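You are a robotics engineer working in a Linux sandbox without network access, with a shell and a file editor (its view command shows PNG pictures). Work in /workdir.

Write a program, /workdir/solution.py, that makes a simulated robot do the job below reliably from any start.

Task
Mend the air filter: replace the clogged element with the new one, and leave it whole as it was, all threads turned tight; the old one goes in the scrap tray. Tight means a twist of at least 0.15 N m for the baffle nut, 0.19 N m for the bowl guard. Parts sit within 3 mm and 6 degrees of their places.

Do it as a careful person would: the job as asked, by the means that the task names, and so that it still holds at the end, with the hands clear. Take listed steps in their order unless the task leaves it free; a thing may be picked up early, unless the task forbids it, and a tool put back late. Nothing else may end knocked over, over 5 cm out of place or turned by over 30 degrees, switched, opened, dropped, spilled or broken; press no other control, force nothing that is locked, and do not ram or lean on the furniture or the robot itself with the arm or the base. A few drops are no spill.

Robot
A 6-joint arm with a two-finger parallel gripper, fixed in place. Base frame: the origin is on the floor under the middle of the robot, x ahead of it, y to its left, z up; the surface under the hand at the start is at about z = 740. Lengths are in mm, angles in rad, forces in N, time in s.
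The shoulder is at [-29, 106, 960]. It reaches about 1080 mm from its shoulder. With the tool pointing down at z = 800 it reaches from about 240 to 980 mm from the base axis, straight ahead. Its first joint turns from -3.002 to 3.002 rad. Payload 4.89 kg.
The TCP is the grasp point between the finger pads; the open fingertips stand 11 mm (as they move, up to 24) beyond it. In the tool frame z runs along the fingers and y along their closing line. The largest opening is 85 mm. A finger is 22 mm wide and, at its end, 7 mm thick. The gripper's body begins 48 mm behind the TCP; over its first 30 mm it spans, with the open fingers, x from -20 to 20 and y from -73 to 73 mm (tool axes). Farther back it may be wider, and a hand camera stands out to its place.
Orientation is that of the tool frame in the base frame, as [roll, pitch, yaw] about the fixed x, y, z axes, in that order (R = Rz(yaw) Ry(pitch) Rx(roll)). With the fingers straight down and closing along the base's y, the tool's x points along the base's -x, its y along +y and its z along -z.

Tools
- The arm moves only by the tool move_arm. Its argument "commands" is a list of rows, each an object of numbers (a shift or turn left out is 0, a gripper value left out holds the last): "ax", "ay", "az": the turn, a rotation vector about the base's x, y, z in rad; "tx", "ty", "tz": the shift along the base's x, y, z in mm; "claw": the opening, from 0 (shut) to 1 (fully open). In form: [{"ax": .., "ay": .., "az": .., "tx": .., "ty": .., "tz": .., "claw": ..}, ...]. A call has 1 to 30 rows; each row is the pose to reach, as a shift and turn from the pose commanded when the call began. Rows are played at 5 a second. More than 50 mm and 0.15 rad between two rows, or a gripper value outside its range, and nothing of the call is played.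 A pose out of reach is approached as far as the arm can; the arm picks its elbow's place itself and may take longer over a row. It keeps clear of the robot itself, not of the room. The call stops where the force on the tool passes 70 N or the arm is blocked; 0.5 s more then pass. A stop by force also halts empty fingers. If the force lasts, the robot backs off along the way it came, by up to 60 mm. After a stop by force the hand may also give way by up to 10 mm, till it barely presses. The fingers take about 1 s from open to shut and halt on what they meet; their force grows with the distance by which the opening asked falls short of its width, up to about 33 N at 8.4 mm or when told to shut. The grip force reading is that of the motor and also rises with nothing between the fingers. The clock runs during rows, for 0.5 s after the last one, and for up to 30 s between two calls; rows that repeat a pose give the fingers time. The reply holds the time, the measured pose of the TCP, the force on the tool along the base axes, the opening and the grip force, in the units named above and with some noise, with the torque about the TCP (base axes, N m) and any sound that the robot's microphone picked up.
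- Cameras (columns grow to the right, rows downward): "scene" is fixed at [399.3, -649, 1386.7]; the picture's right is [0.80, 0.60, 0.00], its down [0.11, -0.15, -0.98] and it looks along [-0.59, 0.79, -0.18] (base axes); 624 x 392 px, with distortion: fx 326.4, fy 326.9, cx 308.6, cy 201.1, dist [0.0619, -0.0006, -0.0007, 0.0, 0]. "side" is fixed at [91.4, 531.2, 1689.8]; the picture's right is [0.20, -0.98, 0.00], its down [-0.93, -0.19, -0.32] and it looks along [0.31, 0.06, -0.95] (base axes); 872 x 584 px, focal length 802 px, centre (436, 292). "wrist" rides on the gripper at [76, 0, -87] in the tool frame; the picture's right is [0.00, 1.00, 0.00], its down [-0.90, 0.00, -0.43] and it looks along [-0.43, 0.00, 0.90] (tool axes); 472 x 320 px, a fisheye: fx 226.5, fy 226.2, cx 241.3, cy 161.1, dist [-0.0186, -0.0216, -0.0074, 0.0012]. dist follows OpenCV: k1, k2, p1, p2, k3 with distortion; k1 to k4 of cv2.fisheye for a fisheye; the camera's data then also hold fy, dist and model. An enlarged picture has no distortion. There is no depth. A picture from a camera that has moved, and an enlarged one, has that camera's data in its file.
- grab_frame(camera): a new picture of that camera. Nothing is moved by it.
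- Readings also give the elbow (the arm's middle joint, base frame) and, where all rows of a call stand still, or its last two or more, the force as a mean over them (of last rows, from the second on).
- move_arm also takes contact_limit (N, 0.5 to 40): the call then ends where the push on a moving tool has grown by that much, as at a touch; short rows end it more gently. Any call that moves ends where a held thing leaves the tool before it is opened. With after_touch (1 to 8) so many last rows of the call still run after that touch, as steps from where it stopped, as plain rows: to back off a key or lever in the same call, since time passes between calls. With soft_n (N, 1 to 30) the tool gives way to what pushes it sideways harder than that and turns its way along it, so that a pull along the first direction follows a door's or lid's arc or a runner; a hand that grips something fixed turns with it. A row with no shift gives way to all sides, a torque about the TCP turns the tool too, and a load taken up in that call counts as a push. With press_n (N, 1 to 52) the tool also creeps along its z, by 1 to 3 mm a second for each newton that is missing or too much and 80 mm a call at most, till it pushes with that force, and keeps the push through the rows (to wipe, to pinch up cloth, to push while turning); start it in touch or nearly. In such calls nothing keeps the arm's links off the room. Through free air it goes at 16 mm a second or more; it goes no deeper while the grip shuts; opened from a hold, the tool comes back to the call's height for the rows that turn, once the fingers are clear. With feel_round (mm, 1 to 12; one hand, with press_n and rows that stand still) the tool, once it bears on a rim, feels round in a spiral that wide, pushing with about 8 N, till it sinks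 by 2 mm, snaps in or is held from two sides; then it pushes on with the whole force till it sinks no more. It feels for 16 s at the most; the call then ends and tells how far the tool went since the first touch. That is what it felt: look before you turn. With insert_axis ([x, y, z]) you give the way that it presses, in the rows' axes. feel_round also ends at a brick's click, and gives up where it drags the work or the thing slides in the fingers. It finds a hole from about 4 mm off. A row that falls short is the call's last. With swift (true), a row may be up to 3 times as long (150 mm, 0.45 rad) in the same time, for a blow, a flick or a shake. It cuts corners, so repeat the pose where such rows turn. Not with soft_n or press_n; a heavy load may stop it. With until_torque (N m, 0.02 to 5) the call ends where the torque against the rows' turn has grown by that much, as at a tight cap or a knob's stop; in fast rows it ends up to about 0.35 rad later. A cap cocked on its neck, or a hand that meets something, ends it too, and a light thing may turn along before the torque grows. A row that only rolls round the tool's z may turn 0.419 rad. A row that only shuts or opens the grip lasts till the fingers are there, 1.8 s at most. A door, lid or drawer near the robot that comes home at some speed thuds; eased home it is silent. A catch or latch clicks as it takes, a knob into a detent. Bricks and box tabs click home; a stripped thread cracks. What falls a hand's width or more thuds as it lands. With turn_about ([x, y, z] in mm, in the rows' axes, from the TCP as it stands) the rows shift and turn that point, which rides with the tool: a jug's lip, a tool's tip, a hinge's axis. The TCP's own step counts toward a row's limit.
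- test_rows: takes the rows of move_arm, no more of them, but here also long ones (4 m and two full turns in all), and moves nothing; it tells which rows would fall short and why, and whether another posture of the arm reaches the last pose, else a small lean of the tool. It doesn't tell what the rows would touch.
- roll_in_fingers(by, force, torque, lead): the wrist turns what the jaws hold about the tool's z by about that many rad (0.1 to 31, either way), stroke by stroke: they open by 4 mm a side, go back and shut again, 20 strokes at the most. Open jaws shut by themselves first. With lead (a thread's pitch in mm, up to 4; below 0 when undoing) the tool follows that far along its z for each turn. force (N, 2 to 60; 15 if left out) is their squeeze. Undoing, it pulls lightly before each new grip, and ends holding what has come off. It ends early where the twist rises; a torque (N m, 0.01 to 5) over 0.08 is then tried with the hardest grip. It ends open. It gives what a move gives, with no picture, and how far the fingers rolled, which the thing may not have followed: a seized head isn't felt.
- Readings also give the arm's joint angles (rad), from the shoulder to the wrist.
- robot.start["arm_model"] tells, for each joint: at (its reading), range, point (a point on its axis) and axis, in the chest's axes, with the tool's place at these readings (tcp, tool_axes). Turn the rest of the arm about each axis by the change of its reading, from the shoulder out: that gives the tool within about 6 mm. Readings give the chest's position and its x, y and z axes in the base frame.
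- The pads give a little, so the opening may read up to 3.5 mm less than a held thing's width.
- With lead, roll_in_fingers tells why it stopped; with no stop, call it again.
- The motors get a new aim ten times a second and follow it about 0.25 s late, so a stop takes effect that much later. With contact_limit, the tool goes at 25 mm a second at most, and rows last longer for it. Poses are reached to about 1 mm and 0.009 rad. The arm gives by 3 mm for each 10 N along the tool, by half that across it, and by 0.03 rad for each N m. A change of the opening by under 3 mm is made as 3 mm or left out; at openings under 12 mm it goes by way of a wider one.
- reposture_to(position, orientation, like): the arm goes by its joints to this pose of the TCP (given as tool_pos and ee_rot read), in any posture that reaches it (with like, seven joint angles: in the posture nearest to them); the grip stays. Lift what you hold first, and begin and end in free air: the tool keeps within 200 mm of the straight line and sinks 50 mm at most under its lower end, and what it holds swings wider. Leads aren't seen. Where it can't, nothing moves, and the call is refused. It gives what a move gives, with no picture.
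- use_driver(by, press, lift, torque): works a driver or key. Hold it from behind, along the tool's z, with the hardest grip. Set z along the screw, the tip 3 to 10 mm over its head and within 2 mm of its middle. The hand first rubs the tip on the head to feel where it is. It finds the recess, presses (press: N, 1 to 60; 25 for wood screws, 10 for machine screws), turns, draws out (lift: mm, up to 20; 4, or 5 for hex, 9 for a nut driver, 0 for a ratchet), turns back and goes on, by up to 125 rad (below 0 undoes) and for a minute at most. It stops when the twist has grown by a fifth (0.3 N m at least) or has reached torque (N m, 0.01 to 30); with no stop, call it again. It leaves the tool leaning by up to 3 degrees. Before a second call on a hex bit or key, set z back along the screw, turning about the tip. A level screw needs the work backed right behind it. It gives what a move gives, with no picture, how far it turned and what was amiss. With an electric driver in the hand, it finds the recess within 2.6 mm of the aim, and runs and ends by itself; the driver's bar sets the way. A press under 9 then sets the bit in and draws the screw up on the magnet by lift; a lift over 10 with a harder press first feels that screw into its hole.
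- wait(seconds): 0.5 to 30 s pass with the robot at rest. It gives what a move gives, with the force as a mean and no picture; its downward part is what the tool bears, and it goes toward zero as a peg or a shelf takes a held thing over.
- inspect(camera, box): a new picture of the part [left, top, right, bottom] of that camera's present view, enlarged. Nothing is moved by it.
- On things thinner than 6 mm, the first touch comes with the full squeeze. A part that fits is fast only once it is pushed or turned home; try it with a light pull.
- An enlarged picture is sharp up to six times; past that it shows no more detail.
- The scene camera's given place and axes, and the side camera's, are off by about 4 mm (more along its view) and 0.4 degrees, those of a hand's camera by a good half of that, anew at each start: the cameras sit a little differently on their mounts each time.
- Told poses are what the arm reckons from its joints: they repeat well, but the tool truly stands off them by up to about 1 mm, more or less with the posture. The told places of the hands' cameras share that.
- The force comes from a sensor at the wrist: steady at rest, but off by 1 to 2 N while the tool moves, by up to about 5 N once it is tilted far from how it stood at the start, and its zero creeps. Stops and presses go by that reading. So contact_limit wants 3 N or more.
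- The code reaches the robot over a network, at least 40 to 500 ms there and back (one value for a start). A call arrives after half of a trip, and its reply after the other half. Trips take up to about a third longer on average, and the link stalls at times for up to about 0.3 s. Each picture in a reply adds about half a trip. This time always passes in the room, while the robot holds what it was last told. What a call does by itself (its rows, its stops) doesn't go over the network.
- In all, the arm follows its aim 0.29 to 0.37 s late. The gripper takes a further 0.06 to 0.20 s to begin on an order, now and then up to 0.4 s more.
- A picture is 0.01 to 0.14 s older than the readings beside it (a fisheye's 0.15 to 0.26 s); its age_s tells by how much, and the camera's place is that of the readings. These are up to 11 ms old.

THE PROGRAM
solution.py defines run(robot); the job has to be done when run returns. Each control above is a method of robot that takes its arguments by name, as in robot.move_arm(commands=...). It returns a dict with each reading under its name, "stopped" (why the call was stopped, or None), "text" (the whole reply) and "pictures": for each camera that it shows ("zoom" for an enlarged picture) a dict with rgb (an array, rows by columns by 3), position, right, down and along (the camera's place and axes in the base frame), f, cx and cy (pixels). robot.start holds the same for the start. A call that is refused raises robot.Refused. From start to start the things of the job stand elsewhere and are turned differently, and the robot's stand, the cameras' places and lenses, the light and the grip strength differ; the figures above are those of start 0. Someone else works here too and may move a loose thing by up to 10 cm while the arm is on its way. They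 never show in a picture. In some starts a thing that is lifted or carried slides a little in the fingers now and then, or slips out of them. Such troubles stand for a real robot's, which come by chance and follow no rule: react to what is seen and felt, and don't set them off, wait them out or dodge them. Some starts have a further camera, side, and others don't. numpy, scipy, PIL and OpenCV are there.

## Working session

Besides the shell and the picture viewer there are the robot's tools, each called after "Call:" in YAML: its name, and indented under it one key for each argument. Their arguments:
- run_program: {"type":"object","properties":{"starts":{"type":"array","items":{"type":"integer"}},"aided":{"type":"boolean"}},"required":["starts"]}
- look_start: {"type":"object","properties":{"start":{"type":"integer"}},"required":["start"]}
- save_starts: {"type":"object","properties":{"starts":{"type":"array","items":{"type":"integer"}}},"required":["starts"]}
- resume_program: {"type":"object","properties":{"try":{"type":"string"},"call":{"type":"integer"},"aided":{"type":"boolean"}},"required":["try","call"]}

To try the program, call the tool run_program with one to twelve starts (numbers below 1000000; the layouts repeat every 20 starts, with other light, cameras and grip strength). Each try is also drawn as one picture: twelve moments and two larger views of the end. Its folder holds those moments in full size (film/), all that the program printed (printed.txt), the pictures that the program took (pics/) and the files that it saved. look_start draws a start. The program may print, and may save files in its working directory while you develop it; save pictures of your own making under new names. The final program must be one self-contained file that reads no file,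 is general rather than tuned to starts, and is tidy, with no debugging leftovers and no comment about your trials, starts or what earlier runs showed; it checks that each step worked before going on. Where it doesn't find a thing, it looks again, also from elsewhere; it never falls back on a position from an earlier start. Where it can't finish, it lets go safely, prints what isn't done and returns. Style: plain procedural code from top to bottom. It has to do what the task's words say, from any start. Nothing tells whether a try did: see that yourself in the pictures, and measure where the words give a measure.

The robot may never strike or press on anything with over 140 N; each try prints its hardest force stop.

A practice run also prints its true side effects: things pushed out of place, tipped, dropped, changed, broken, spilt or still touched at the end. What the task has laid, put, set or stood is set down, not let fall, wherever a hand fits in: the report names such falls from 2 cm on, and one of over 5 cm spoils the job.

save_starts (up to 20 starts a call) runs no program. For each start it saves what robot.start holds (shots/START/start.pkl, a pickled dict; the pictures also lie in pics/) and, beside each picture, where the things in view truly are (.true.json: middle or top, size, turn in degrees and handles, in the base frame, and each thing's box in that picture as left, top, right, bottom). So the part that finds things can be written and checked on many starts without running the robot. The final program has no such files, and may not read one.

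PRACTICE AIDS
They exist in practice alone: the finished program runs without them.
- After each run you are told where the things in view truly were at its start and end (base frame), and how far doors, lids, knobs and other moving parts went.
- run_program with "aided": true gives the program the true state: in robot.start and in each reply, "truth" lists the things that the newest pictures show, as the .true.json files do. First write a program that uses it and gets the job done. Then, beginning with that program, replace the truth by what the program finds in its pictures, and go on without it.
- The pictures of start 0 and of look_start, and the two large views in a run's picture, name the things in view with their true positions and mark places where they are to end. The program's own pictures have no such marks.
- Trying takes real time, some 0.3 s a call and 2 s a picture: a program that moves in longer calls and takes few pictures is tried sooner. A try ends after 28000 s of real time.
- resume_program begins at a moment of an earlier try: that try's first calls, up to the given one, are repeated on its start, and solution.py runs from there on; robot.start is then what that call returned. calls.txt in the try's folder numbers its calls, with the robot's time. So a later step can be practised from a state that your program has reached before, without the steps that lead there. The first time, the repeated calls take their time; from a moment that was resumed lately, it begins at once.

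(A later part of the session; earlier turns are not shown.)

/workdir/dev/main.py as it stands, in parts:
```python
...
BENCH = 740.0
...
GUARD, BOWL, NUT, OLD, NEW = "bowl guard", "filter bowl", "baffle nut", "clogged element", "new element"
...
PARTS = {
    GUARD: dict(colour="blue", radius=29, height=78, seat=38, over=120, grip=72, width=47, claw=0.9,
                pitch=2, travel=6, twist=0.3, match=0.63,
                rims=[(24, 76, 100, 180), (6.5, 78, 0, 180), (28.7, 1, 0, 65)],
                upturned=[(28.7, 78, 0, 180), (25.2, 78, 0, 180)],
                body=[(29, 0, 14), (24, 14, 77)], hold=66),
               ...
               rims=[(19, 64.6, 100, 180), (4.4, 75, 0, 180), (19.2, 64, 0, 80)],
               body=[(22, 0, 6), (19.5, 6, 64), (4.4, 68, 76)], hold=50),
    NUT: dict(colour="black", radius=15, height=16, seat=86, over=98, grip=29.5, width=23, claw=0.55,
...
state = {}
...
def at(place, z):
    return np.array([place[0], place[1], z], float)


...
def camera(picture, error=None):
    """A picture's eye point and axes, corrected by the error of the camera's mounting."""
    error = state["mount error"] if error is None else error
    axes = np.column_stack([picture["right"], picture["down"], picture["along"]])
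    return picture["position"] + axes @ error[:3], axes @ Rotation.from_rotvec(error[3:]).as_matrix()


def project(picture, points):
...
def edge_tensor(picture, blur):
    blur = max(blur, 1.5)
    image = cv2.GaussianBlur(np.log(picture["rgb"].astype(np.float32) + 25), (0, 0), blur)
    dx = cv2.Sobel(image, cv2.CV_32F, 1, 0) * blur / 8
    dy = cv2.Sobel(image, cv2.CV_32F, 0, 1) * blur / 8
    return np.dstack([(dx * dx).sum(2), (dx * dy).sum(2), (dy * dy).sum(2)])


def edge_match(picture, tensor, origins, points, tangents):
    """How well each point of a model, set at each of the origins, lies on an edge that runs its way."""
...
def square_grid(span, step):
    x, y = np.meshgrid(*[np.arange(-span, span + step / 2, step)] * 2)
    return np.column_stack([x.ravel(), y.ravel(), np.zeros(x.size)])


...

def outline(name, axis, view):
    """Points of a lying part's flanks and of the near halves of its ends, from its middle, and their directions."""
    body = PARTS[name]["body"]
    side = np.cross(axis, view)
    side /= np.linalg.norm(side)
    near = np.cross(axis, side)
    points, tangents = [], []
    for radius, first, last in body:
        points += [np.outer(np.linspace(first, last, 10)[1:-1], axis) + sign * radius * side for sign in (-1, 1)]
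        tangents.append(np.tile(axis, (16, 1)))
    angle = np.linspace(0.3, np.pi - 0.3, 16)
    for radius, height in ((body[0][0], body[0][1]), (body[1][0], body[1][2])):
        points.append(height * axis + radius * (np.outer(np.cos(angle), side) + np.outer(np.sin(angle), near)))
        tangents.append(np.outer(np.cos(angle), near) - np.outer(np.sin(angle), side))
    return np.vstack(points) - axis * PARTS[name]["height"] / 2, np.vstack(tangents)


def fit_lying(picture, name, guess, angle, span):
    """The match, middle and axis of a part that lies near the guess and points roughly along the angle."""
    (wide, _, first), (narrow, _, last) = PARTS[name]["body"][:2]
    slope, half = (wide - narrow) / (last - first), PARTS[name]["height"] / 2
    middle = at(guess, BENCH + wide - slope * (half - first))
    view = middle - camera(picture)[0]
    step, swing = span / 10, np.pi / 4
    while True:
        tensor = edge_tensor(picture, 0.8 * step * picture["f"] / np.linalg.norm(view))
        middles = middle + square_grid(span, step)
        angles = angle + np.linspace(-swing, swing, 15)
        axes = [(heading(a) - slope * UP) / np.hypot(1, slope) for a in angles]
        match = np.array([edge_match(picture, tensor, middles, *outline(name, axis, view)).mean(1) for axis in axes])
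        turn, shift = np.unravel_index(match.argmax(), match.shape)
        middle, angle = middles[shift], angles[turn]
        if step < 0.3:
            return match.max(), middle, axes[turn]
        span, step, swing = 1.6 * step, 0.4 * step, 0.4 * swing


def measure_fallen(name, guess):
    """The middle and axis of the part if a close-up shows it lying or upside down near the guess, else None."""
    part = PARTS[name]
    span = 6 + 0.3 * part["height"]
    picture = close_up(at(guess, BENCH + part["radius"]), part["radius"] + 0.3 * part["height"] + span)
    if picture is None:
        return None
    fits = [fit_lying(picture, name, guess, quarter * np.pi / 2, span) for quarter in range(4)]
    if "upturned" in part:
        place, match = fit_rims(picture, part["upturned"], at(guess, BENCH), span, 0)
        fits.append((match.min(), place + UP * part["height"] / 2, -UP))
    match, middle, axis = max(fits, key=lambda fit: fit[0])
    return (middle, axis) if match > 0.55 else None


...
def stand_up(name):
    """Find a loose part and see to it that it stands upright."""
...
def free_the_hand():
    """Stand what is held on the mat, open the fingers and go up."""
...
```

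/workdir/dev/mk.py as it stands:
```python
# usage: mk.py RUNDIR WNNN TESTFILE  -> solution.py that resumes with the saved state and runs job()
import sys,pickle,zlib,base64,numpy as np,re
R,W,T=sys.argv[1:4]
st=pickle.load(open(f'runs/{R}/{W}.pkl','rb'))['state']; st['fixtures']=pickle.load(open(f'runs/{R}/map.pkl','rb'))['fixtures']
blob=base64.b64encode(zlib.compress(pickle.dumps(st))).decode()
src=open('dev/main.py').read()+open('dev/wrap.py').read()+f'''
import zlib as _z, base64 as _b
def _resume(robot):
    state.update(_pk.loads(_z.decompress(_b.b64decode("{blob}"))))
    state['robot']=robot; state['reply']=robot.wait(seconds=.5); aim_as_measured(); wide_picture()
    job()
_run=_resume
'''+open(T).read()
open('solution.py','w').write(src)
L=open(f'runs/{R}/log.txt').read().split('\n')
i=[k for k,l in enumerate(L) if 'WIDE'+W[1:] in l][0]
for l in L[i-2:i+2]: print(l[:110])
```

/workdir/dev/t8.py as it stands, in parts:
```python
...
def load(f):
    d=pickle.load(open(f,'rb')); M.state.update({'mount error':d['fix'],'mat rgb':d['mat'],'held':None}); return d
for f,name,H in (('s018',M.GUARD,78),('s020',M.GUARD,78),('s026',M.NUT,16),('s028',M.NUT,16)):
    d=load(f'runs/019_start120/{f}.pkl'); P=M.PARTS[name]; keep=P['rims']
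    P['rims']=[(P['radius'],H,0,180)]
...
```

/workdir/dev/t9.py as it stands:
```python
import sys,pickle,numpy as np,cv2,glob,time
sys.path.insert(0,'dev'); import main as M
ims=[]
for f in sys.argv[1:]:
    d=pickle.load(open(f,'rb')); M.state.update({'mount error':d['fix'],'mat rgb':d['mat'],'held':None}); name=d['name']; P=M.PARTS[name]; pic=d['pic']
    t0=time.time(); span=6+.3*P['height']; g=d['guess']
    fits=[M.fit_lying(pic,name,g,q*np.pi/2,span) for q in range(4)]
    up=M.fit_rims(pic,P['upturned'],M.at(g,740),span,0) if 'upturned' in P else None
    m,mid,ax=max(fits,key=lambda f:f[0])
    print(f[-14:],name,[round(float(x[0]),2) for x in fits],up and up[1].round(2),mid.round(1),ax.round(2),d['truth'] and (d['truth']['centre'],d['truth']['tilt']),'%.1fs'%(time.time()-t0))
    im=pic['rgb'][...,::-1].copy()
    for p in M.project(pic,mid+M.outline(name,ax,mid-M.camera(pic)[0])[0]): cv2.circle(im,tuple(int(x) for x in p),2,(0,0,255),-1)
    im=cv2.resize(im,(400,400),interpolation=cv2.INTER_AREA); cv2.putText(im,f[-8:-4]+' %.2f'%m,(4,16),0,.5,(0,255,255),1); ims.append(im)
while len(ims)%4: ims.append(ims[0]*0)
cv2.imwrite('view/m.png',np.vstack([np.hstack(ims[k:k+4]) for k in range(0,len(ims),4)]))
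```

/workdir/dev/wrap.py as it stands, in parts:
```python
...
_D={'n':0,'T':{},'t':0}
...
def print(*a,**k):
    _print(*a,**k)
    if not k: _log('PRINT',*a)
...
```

View /workdir/view/m.png

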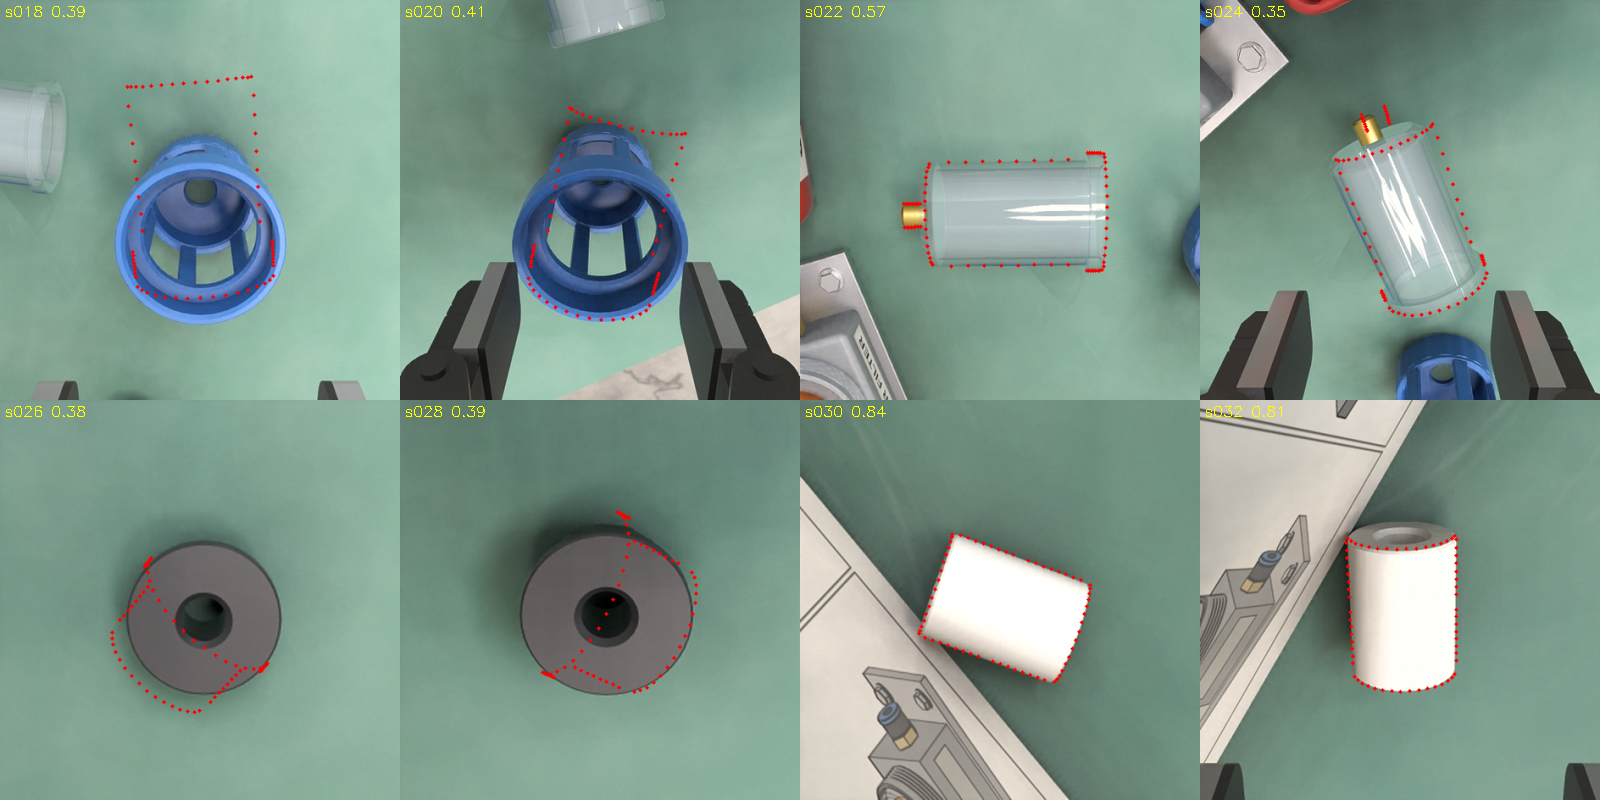

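```bash
cd /workdir; cat > dev/t11.py <<'E'
import sys,pickle,numpy as np,cv2,glob,time
sys.path.insert(0,'dev'); import main as M
ims=[]
for f in ('s022','s024'):
    d=pickle.load(open(f'runs/019_start120/{f}.pkl','rb')); M.state.update({'mount error':d['fix'],'mat rgb':d['mat'],'held':None}); name=d['name']; pic=d['pic']
    mid=np.array([257.5,627.9,760.6]); ax=np.array([.963,-.27,-.04]); ax/=np.linalg.norm(ax); view=mid-M.camera(pic)[0]; ppm=pic['f']/np.linalg.norm(view); print(pic['rgb'].shape,ppm)
    for b in (2.3,1,.4,.15):
        m=M.edge_match(pic,M.edge_tensor(pic,b*ppm),mid+M.square_grid(1.5,.25),*M.outline(name,ax,view)); k=m.mean(1).argmax(); print(f,b,m[k].reshape(5,-1).mean(1).round(2),m[k].mean().round(2),M.square_grid(1.5,.25)[k])
    im=pic['rgb'][...,::-1].copy()
    for p in M.project(pic,mid+M.outline(name,ax,view)[0]): cv2.circle(im,tuple(int(x) for x in p),1,(0,0,255),-1)
    ims.append(cv2.resize(im,(800,800),interpolation=cv2.INTER_CUBIC))
cv2.imwrite('view/m.png',np.hstack(ims))
E
python3 dev/t11.py
```

```text
(472, 472, 3) 3.057356038756016
s022 2.3 [0.23 0.51 0.58 0.47 0.61] 0.48 [0.25 1.5  0.  ]
s022 1 [0.59 0.46 0.61 0.52 0.48] 0.53 [0.   0.25 0.  ]
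s022 0.4 [0.7  0.57 0.62 0.49 0.48] 0.57 [0. 0. 0.]
s022 0.15 [0.7  0.57 0.62 0.49 0.48] 0.57 [0. 0. 0.]
(472, 472, 3) 2.9993276248750957
s024 2.3 [0.54 0.43 0.41 0.54 0.19] 0.42 [ 0.25 -1.5   0.  ]
s024 1 [0.63 0.44 0.61 0.45 0.09] 0.45 [0.   0.25 0.  ]
s024 0.4 [0.66 0.55 0.6  0.52 0.01] 0.47 [0.75 0.   0.  ]
s024 0.15 [0.66 0.55 0.6  0.52 0.01] 0.47 [0.75 0.   0.  ]
```

View /workdir/view/m.png

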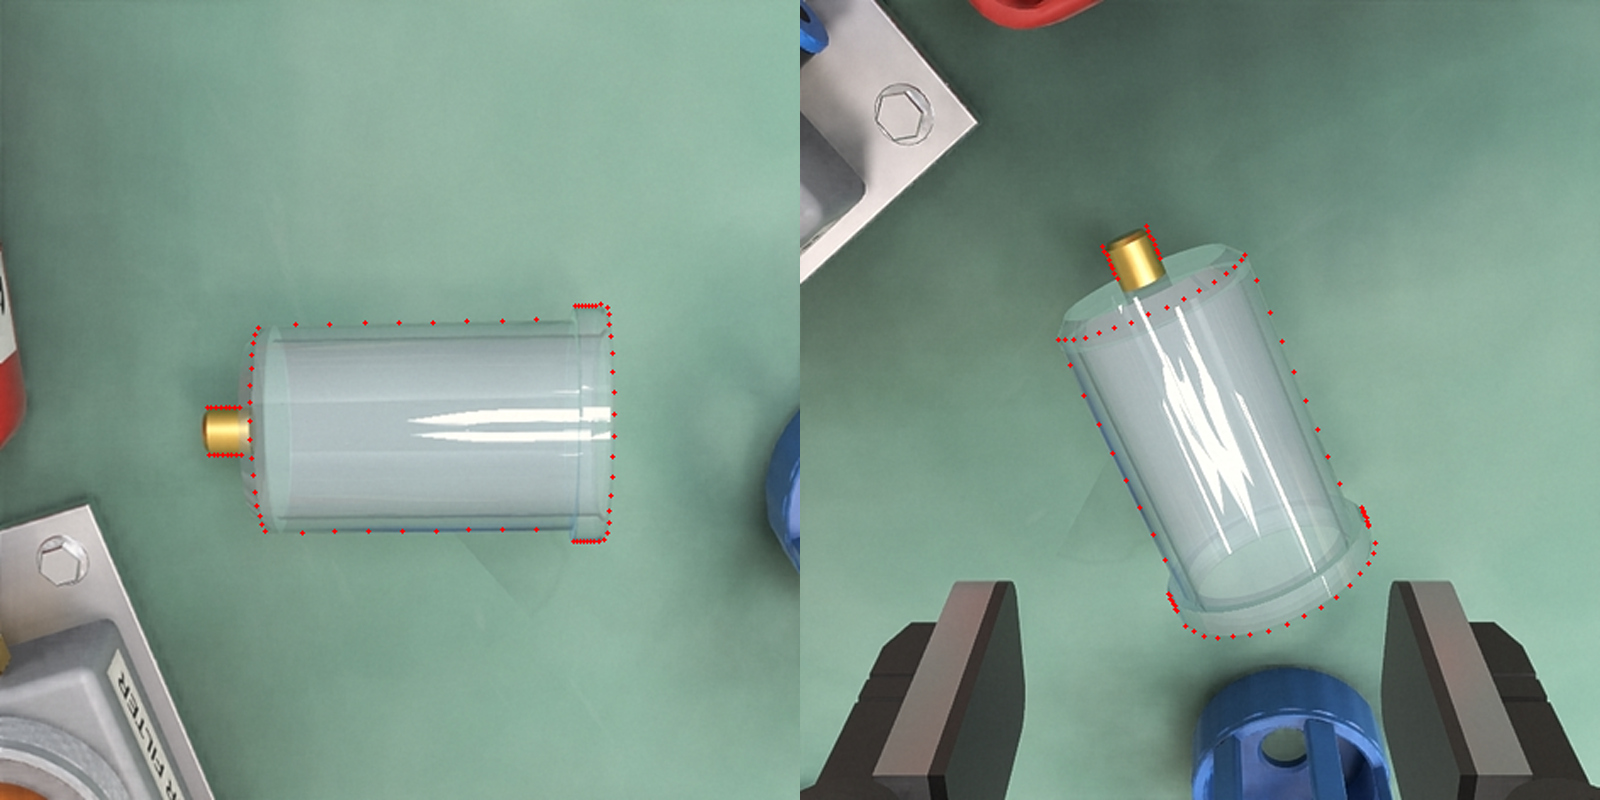

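```bash
cd /workdir; python3 - <<'E'
s=open('dev/main.py').read()
def rep(a,b,n=1):
    global s
    assert s.count(a)==n,(a,s.count(a))
    s=s.replace(a,b)
a=s.index("def outline"); b=s.index("def fit_lying")
s=s[:a]+'''def outline(name, axis, view):
    """Points of a lying part's outline as it is seen along the view, from its middle, and their directions."""
    body = PARTS[name]["body"]
    side = np.cross(axis, view)
    side /= np.linalg.norm(side)
    points, tangents = [], []
    for radius, first, last in body:
        points += [np.outer(np.linspace(first, last, 10)[1:-1], axis) + sign * radius * side for sign in (-1, 1)]
        tangents.append(np.tile(axis, (16, 1)))
    angle = np.linspace(0.3, np.pi - 0.3, 16)
    for radius, height, end in ((body[0][0], body[0][1], -1), (body[1][0], body[1][2], 1)):
        bulge = np.cross(axis, side) * np.copysign(1, end * axis @ view)
        points.append(height * axis + radius * (np.outer(np.cos(angle), side) + np.outer(np.sin(angle), bulge)))
        tangents.append(np.outer(np.cos(angle), bulge) - np.outer(np.sin(angle), side))
    return np.vstack(points) - axis * PARTS[name]["height"] / 2, np.vstack(tangents)


'''+s[b:]
rep("step, swing = span / 10, np.pi / 4","step, swing = span / 14, np.pi / 4")
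rep("span, step, swing = 1.6 * step, 0.4 * step, 0.4 * swing","span, step, swing = 3 * step, 0.5 * step, 0.4 * swing")
rep("(19.5, 6, 64)","(19.5, 6, 65)")
rep("if match > 0.55 else None","if match > (0.44 if name == BOWL else 0.55) else None")
open('dev/main.py','w').write(s)
E
python3 dev/t9.py $(ls runs/019_start120/s*.pkl | tail -8)
cat > dev/j3.py <<'E'
def job():
    for name in (NEW,NUT,BOWL,GUARD):
        state['places'][name]=at(np.array(_T0[name]['centre'])+[30,-30,0],BENCH)
    for name in (BOWL,NUT,GUARD,NEW):
        try: stand_up(name); print(name,'stands',state['places'][name].round(),_D['T'][name])
        except Setback as e: print(name,e); free_the_hand()
_T0={GUARD:{'centre':[167,673,0]},BOWL:{'centre':[257,628,0]},NUT:{'centre':[220,790,0]},NEW:{'centre':[500,720,0]}}
E
cp runs/015_start120/map.pkl runs/019_start120/; python3 dev/mk.py 019_start120 w014 dev/j3.py; sed -n 1,2p runs/019_start120/calls.txt; grep -n "582\." runs/019_start120/calls.txt
```

```text
rt120/s018.pkl bowl guard [0.38, 0.37, 0.39, 0.4] [0.75 0.78] [166.7 668.8 767. ] [-0.12 -0.99 -0.08] ([167.0, 673.0, 779.0], 180) 1.5s
rt120/s020.pkl bowl guard [0.42, 0.42, 0.38, 0.49] [0.72 0.78] [140.  695.6 767. ] [-0.35 -0.93 -0.08] ([167.0, 673.0, 779.0], 180) 1.4s
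rt120/s022.pkl filter bowl [0.48, 0.2, 0.29, 0.39] None [256.5 628.3 760.6] [ 0.96 -0.27 -0.04] ([257.0, 628.0, 761.0], 92) 1.4s
rt120/s024.pkl filter bowl [0.55, 0.28, 0.3, 0.3] None [258.3 628.  760.6] [ 0.96 -0.27 -0.04] ([257.0, 628.0, 761.0], 92) 1.4s
rt120/s026.pkl baffle nut [0.37, 0.41, 0.38, 0.37] [0.77 0.85] [221.2 791.5 753.8] [-0.04  0.97 -0.22] ([220.0, 790.0, 748.0], 180) 0.7s
rt120/s028.pkl baffle nut [0.42, 0.5, 0.42, 0.41] [0.82 0.87] [221.9 790.4 753.8] [-0.5   0.83 -0.22] ([220.0, 790.0, 748.0], 180) 0.7s
rt120/s030.pkl new element [0.83, 0.83, 0.83, 0.83] None [535.7 705.7 752.5] [-0.58  0.81  0.  ] ([536.0, 706.0, 752.0], 90) 0.6s
rt120/s032.pkl new element [0.73, 0.73, 0.73, 0.73] None [536.  705.7 752.5] [-0.58  0.81  0.  ] ([536.0, 706.0, 752.0], 90) 0.6s
 579.5 PRINT new element {'name': 'new element', 'centre': [536.0, 706.0, 752.0], 'size': [25.0, 25.0, 34.0], 
 582.8 #52 move move<job<run {'n': 9, 'miss': [-1.0, -0.2, -0.6]} [332.3, 624.7, 1039.4] [-3.14, -0.003, -1.98
 582.8    WIDE014 #53 job<run<<module>
 587.0 #54 move move<job<run {'n': 14, 'miss': [0.2, 0.3, -0.3]} [353.6, 671.1, 1029.7] [-3.141, -0.003, -0.78
1 1.5 s move_arm
2 5.2 s move_arm
146:146 582.8 s move_arm
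```

```bash
cd /workdir; sed -i 's/(body\[1\]\[0\], body\[1\]\[2\], 1))/(body[-1][0], body[-1][2], 1))/' dev/main.py; python3 dev/t9.py runs/019_start120/s02[24].pkl; python3 dev/mk.py 019_start120 w014 dev/j3.py >/dev/null
```

```text
rt120/s022.pkl filter bowl [0.55, 0.33, 0.31, 0.28] None [257.3 628.  760.6] [ 0.96 -0.27 -0.04] ([257.0, 628.0, 761.0], 92) 1.3s
rt120/s024.pkl filter bowl [0.55, 0.26, 0.29, 0.31] None [257.3 628.3 760.6] [ 0.96 -0.27 -0.04] ([257.0, 628.0, 761.0], 92) 0.9s
```

Call:
resume_program:
  try: "019_start120"
  call: 146
  aided: true

```text
start 120: the program ran to its end; ended at 934 s after 151 calls; force stops 0; side effects: none; picture: runs/020_start120/film.png
truly, at the start (base frame, mm): swirl ring middle [357.0, 680.0, 788.0], turned -90.0 degrees; new element middle [506.0, 685.0, 757.0], turned 58.0 degrees; filter bowl middle [357.0, 680.0, 822.0], turned -90.0 degrees; bowl guard middle [357.0, 680.0, 817.0], turned -90.0 degrees; clogged element middle [357.0, 680.0, 809.0], turned -90.0 degrees; filter scrap top [370.0, 546.0, 744.0], turned -105.0 degrees; scrap tray middle [370.0, 546.0, 755.0], turned -105.0 degrees; air filter leaflet middle [653.0, 685.0, 873.0], turned -86.0 degrees
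truly, at the end (base frame, mm): swirl ring middle [357.0, 680.0, 788.0], turned -90.0 degrees; new element middle [536.0, 706.0, 752.0], turned 35.0 degrees; filter bowl middle [257.0, 628.0, 761.0], turned -107.0 degrees; baffle nut middle [167.0, 510.0, 748.0], turned -20.0 degrees; bowl guard middle [185.0, 747.0, 779.0], turned -31.0 degrees; clogged element middle [368.0, 537.0, 761.0], turned -96.0 degrees; filter scrap top [370.0, 546.0, 744.0], turned -105.0 degrees; air filter leaflet middle [653.0, 685.0, 873.0], turned -86.0 degrees; scrap tray middle [370.0, 546.0, 755.0], turned -105.0 degrees; solenoid coil middle [452.0, 963.0, 754.0], turned -90.0 degrees; solenoid coil middle [377.0, 963.0, 754.0], turned -90.0 degrees; silencer middle [582.0, 1058.0, 769.0], turned -90.0 degrees; solenoid coil middle [492.0, 1053.0, 754.0], turned -90.0 degrees; silencer middle [582.0, 1108.0, 769.0], turned -90.0 degrees
filter bowl the fallen filter bowl was not seen clearly enough
baffle nut the fallen baffle nut was not seen clearly enough
bowl guard stands [186. 746. 740.] {'name': 'bowl guard', 'centre': [185.0, 747.0, 779.0], 'size': [58.0, 58.0, 78.0], 'yaw': -31.0, 'tilt': 0, 'foot_top_z': [740.0, 818.0]}
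new element the fingers met something on their way to the new element
```

```bash
cd /workdir; R=runs/020_start120; grep -E "TRUTH|PRINT|FALLEN|STOP|set_claw<close" $R/log.txt | cut -c1-250; python3 dev/t9.py $(ls $R/f*.pkl | head -16) > /dev/null
```

```text
 586.2    FALLEN004 search<stand_up<job filter bowl [261. 621. 740.] [0.65, 0.31, 0.43, 0.42]  (array([257.9, 627.4, 760.6]), array([ 0.96, -0.27, -0.04])) truth ([257.0, 628.0, 761.0], 92)
 596.1    FALLEN005 take_fallen<turn_over<stand_up filter bowl [258. 627. 761.] [0.36, 0.32, 0.32, 0.29]  None truth ([257.0, 628.0, 761.0], 92)
 596.1 PRINT filter bowl the fallen filter bowl was not seen clearly enough
 605.0    FALLEN010 search<stand_up<job baffle nut [222. 789. 740.] [0.52, 0.63, 0.63, 0.52] [0.82 0.76] (array([220.6, 788.5, 748. ]), array([-0., -0., -1.])) truth ([220.0, 790.0, 748.0], 180)
 616.7    FALLEN011 take_fallen<turn_over<stand_up baffle nut [221. 789. 748.] [0.44, 0.42, 0.4, 0.44] [0.77 0.74] (array([220.9, 789.9, 748. ]), array([-0., -0., -1.])) truth ([220.0, 790.0, 748.0], 180)
 627.6 #24 move set_claw<close_on<take_fallen {'n': 1, 'claw': 0} [221.0, 790.0, 766.7] [-3.138, 0.0, -3.103] F [-0.8, 0.2, 1.5] Tz -0.01 gap 29.5  
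 645.2 #29 move move<turn_over<stand_up {'contact_limit': 4, 'n': 14, 'miss': [-0.5, 0.0, 14.7]} [179.5, 510.0, 766.7] [-3.138, 0.0, -3.103] F [-0.9, -0.6, 1.1] Tz 0.0 gap 29.5  STOP stopped in row 8: the force on the tool changed by as much as was a
 653.5    FALLEN014 search<stand_up<job baffle nut [186. 513. 740.] [0.4, 0.5, 0.58, 0.58] [0.84 0.92] (array([179.4, 510.2, 748. ]), array([-0., -0., -1.])) truth ([179.0, 510.0, 748.0], 179)
 663.1    FALLEN015 take_fallen<turn_over<stand_up baffle nut [179. 510. 748.] [0.42, 0.42, 0.44, 0.41] [0.8  0.68] (array([179.3, 510.3, 748. ]), array([-0., -0., -1.])) truth ([179.0, 510.0, 748.0], 179)
 672.9 #42 move set_claw<close_on<take_fallen {'n': 1, 'claw': 0} [167.1, 510.1, 768.6] [3.136, 0.552, -3.103] F [-2.1, 0.5, 1.6] Tz 0.0 gap 29.5  
 691.5 #47 move move<turn_over<stand_up {'contact_limit': 4, 'n': 14, 'miss': [0.0, -0.2, 16.4]} [180.0, 509.8, 768.4] [3.138, -0.901, -3.102] F [0.5, -2.7, 1.6] Tz -0.41 gap 29.5  STOP stopped in row 7: the force on the tool changed by as much as wa
 693.2      TRUTH moved baffle nut [160.0, 513.0, 752.0] tilt 102
 705.4    FALLEN022 search<stand_up<job baffle nut [162. 513. 740.] [0.61, 0.61, 0.73, 0.56] [0.56 0.57] (array([162. , 513.6, 753.8]), array([-0.97, -0.11, -0.22])) truth ([160.0, 513.0, 752.0], 102)
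 719.0    FALLEN023 take_fallen<turn_over<stand_up baffle nut [162. 514. 754.] [0.49, 0.53, 0.75, 0.57] [0.51 0.37] (array([157.6, 513. , 753.8]), array([-0.97, -0.11, -0.22])) truth ([160.0, 513.0, 752.0], 102)
 729.0 #64 move set_claw<close_on<take_fallen {'n': 1, 'claw': 0} [145.7, 511.7, 768.0] [-3.136, 0.55, -3.028] F [-2.2, 0.4, 1.4] Tz 0.0 gap 27.6  
 747.6 #69 move move<turn_over<stand_up {'contact_limit': 4, 'n': 14, 'miss': [-0.4, -0.2, 15.9]} [179.6, 509.8, 767.9] [3.14, -0.899, -3.096] F [0.1, -2.6, 1.2] Tz -0.39 gap 27.6  STOP stopped in row 7: the force on the tool changed by as much as wa
 749.4      TRUTH moved baffle nut [167.0, 510.0, 748.0] tilt 0
 756.9    FALLEN026 search<stand_up<job baffle nut [174. 513. 740.] [0.46, 0.55, 0.67, 0.67] [0.44 0.45] (array([170.3, 510.7, 753.8]), array([-0.93, -0.28, -0.22])) truth ([167.0, 510.0, 748.0], 0)
 766.5    FALLEN027 take_fallen<turn_over<stand_up baffle nut [170. 511. 754.] [0.5, 0.42, 0.36, 0.4] [0.17 0.35] None truth ([167.0, 510.0, 748.0], 0)
 766.5 PRINT baffle nut the fallen baffle nut was not seen clearly enough
 774.7    FALLEN030 search<stand_up<job bowl guard [165. 675. 740.] [0.51, 0.44, 0.44, 0.51] [0.8  0.81] (array([168.1, 671.9, 779. ]), array([-0., -0., -1.])) truth ([167.0, 673.0, 779.0], 180)
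 783.8    FALLEN031 take_fallen<turn_over<stand_up bowl guard [168. 672. 779.] [0.42, 0.38, 0.38, 0.43] [0.72 0.77] (array([167.9, 672.7, 779. ]), array([-0., -0., -1.])) truth ([167.0, 673.0, 779.0], 180)
 794.5 #91 move set_claw<close_on<take_fallen {'n': 1, 'claw': 0} [167.5, 672.9, 821.3] [3.137, 0.007, -0.491] F [-0.3, -0.1, 3.1] Tz -0.02 gap 57.6  
 804.6 #95 move move<turn_over<stand_up {'contact_limit': 4, 'n': 30, 'miss': [-0.0, -0.3, 40.0]} [180.0, 749.7, 821.4] [3.138, 0.0, -0.49] F [-0.7, -0.1, 0.3] Tz -0.01 gap 57.6  STOP stopped in row 14: the force on the tool changed by as much as was
 813.2    FALLEN035 search<stand_up<job bowl guard [177. 753. 740.] [0.55, 0.49, 0.49, 0.55] [0.77 0.81] (array([180.8, 748.4, 779. ]), array([-0., -0., -1.])) truth ([180.0, 750.0, 779.0], 180)
 824.6    FALLEN036 take_fallen<turn_over<stand_up bowl guard [181. 748. 779.] [0.46, 0.54, 0.53, 0.47] [0.73 0.79] (array([179.2, 750.8, 779. ]), array([-0., -0., -1.])) truth ([180.0, 750.0, 779.0], 180)
 835.5 #109 move set_claw<close_on<take_fallen {'n': 1, 'claw': 0} [174.2, 753.4, 819.8] [-3.138, 0.553, 2.656] F [-3.2, -0.4, 1.1] Tz 0.17 gap 57.6  
 853.1 #114 move move<turn_over<stand_up {'contact_limit': 4, 'n': 14, 'miss': [0.7, 0.1, 25.1]} [180.7, 750.1, 777.1] [-3.138, -0.902, 2.653] F [2.0, -1.4, 2.4] Tz -0.07 gap 57.6  STOP stopped in row 4: the force on the tool changed by as much as wa
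 863.0    FALLEN039 search<stand_up<job bowl guard [159. 750. 740.] [0.52, 0.73, 0.73, 0.52] [0.47 0.4 ] (array([147.7, 769.2, 767. ]), array([-0.88,  0.47, -0.08])) truth ([146.0, 770.0, 767.0], 95)
 874.2    FALLEN040 take_fallen<turn_over<stand_up bowl guard [148. 769. 767.] [0.48, 0.69, 0.75, 0.48] [0.43 0.52] (array([148., 770., 767.]), array([-0.88,  0.47, -0.08])) truth ([146.0, 770.0, 767.0], 95)
 884.9 #127 move set_claw<close_on<take_fallen {'n': 1, 'claw': 0} [119.3, 785.0, 773.3] [3.14, 0.559, 2.655] F [-2.8, 0.0, 1.3] Tz 0.13 gap 47.2  
 898.5 #131 move move<turn_over<stand_up {'contact_limit': 4, 'n': 30, 'miss': [-0.1, -0.2, 34.5]} [179.9, 749.8, 815.9] [3.138, -0.894, 2.655] F [2.0, -1.7, 1.9] Tz -0.13 gap 47.2  STOP stopped in row 17: the force on the tool changed by as much as 
 900.2      TRUTH moved bowl guard [185.0, 747.0, 779.0] tilt 0
 908.0 PRINT bowl guard stands [186. 746. 740.] {'name': 'bowl guard', 'centre': [185.0, 747.0, 779.0], 'size': [58.0, 58.0, 78.0], 'yaw': -31.0, 'tilt': 0, 'foot_top_z': [740.0, 818.0]}
 911.0    FALLEN047 search<stand_up<job new element [528. 702. 740.] [0.84, 0.84, 0.84, 0.84]  (array([534.1, 704.9, 752.5]), array([ 0.59, -0.81,  0.  ])) truth ([536.0, 706.0, 752.0], 90)
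 922.4    FALLEN048 take_fallen<turn_over<stand_up new element [534. 705. 752.] [0.73, 0.73, 0.73, 0.73]  (array([536.4, 705.2, 752.5]), array([ 0.58, -0.81,  0.  ])) truth ([536.0, 706.0, 752.0], 90)
 928.5 #148 move move<take_fallen<turn_over {'contact_limit': 4, 'n': 23, 'miss': [-0.6, 0.5, 29.3]} [538.7, 701.6, 795.3] [-3.141, -0.004, -0.946] F [-1.8, -1.3, 1.3] Tz -0.02 gap 55.2  STOP stopped in row 13: the force on the tool changed by as muc
 930.0 PRINT new element the fingers met something on their way to the new element
```

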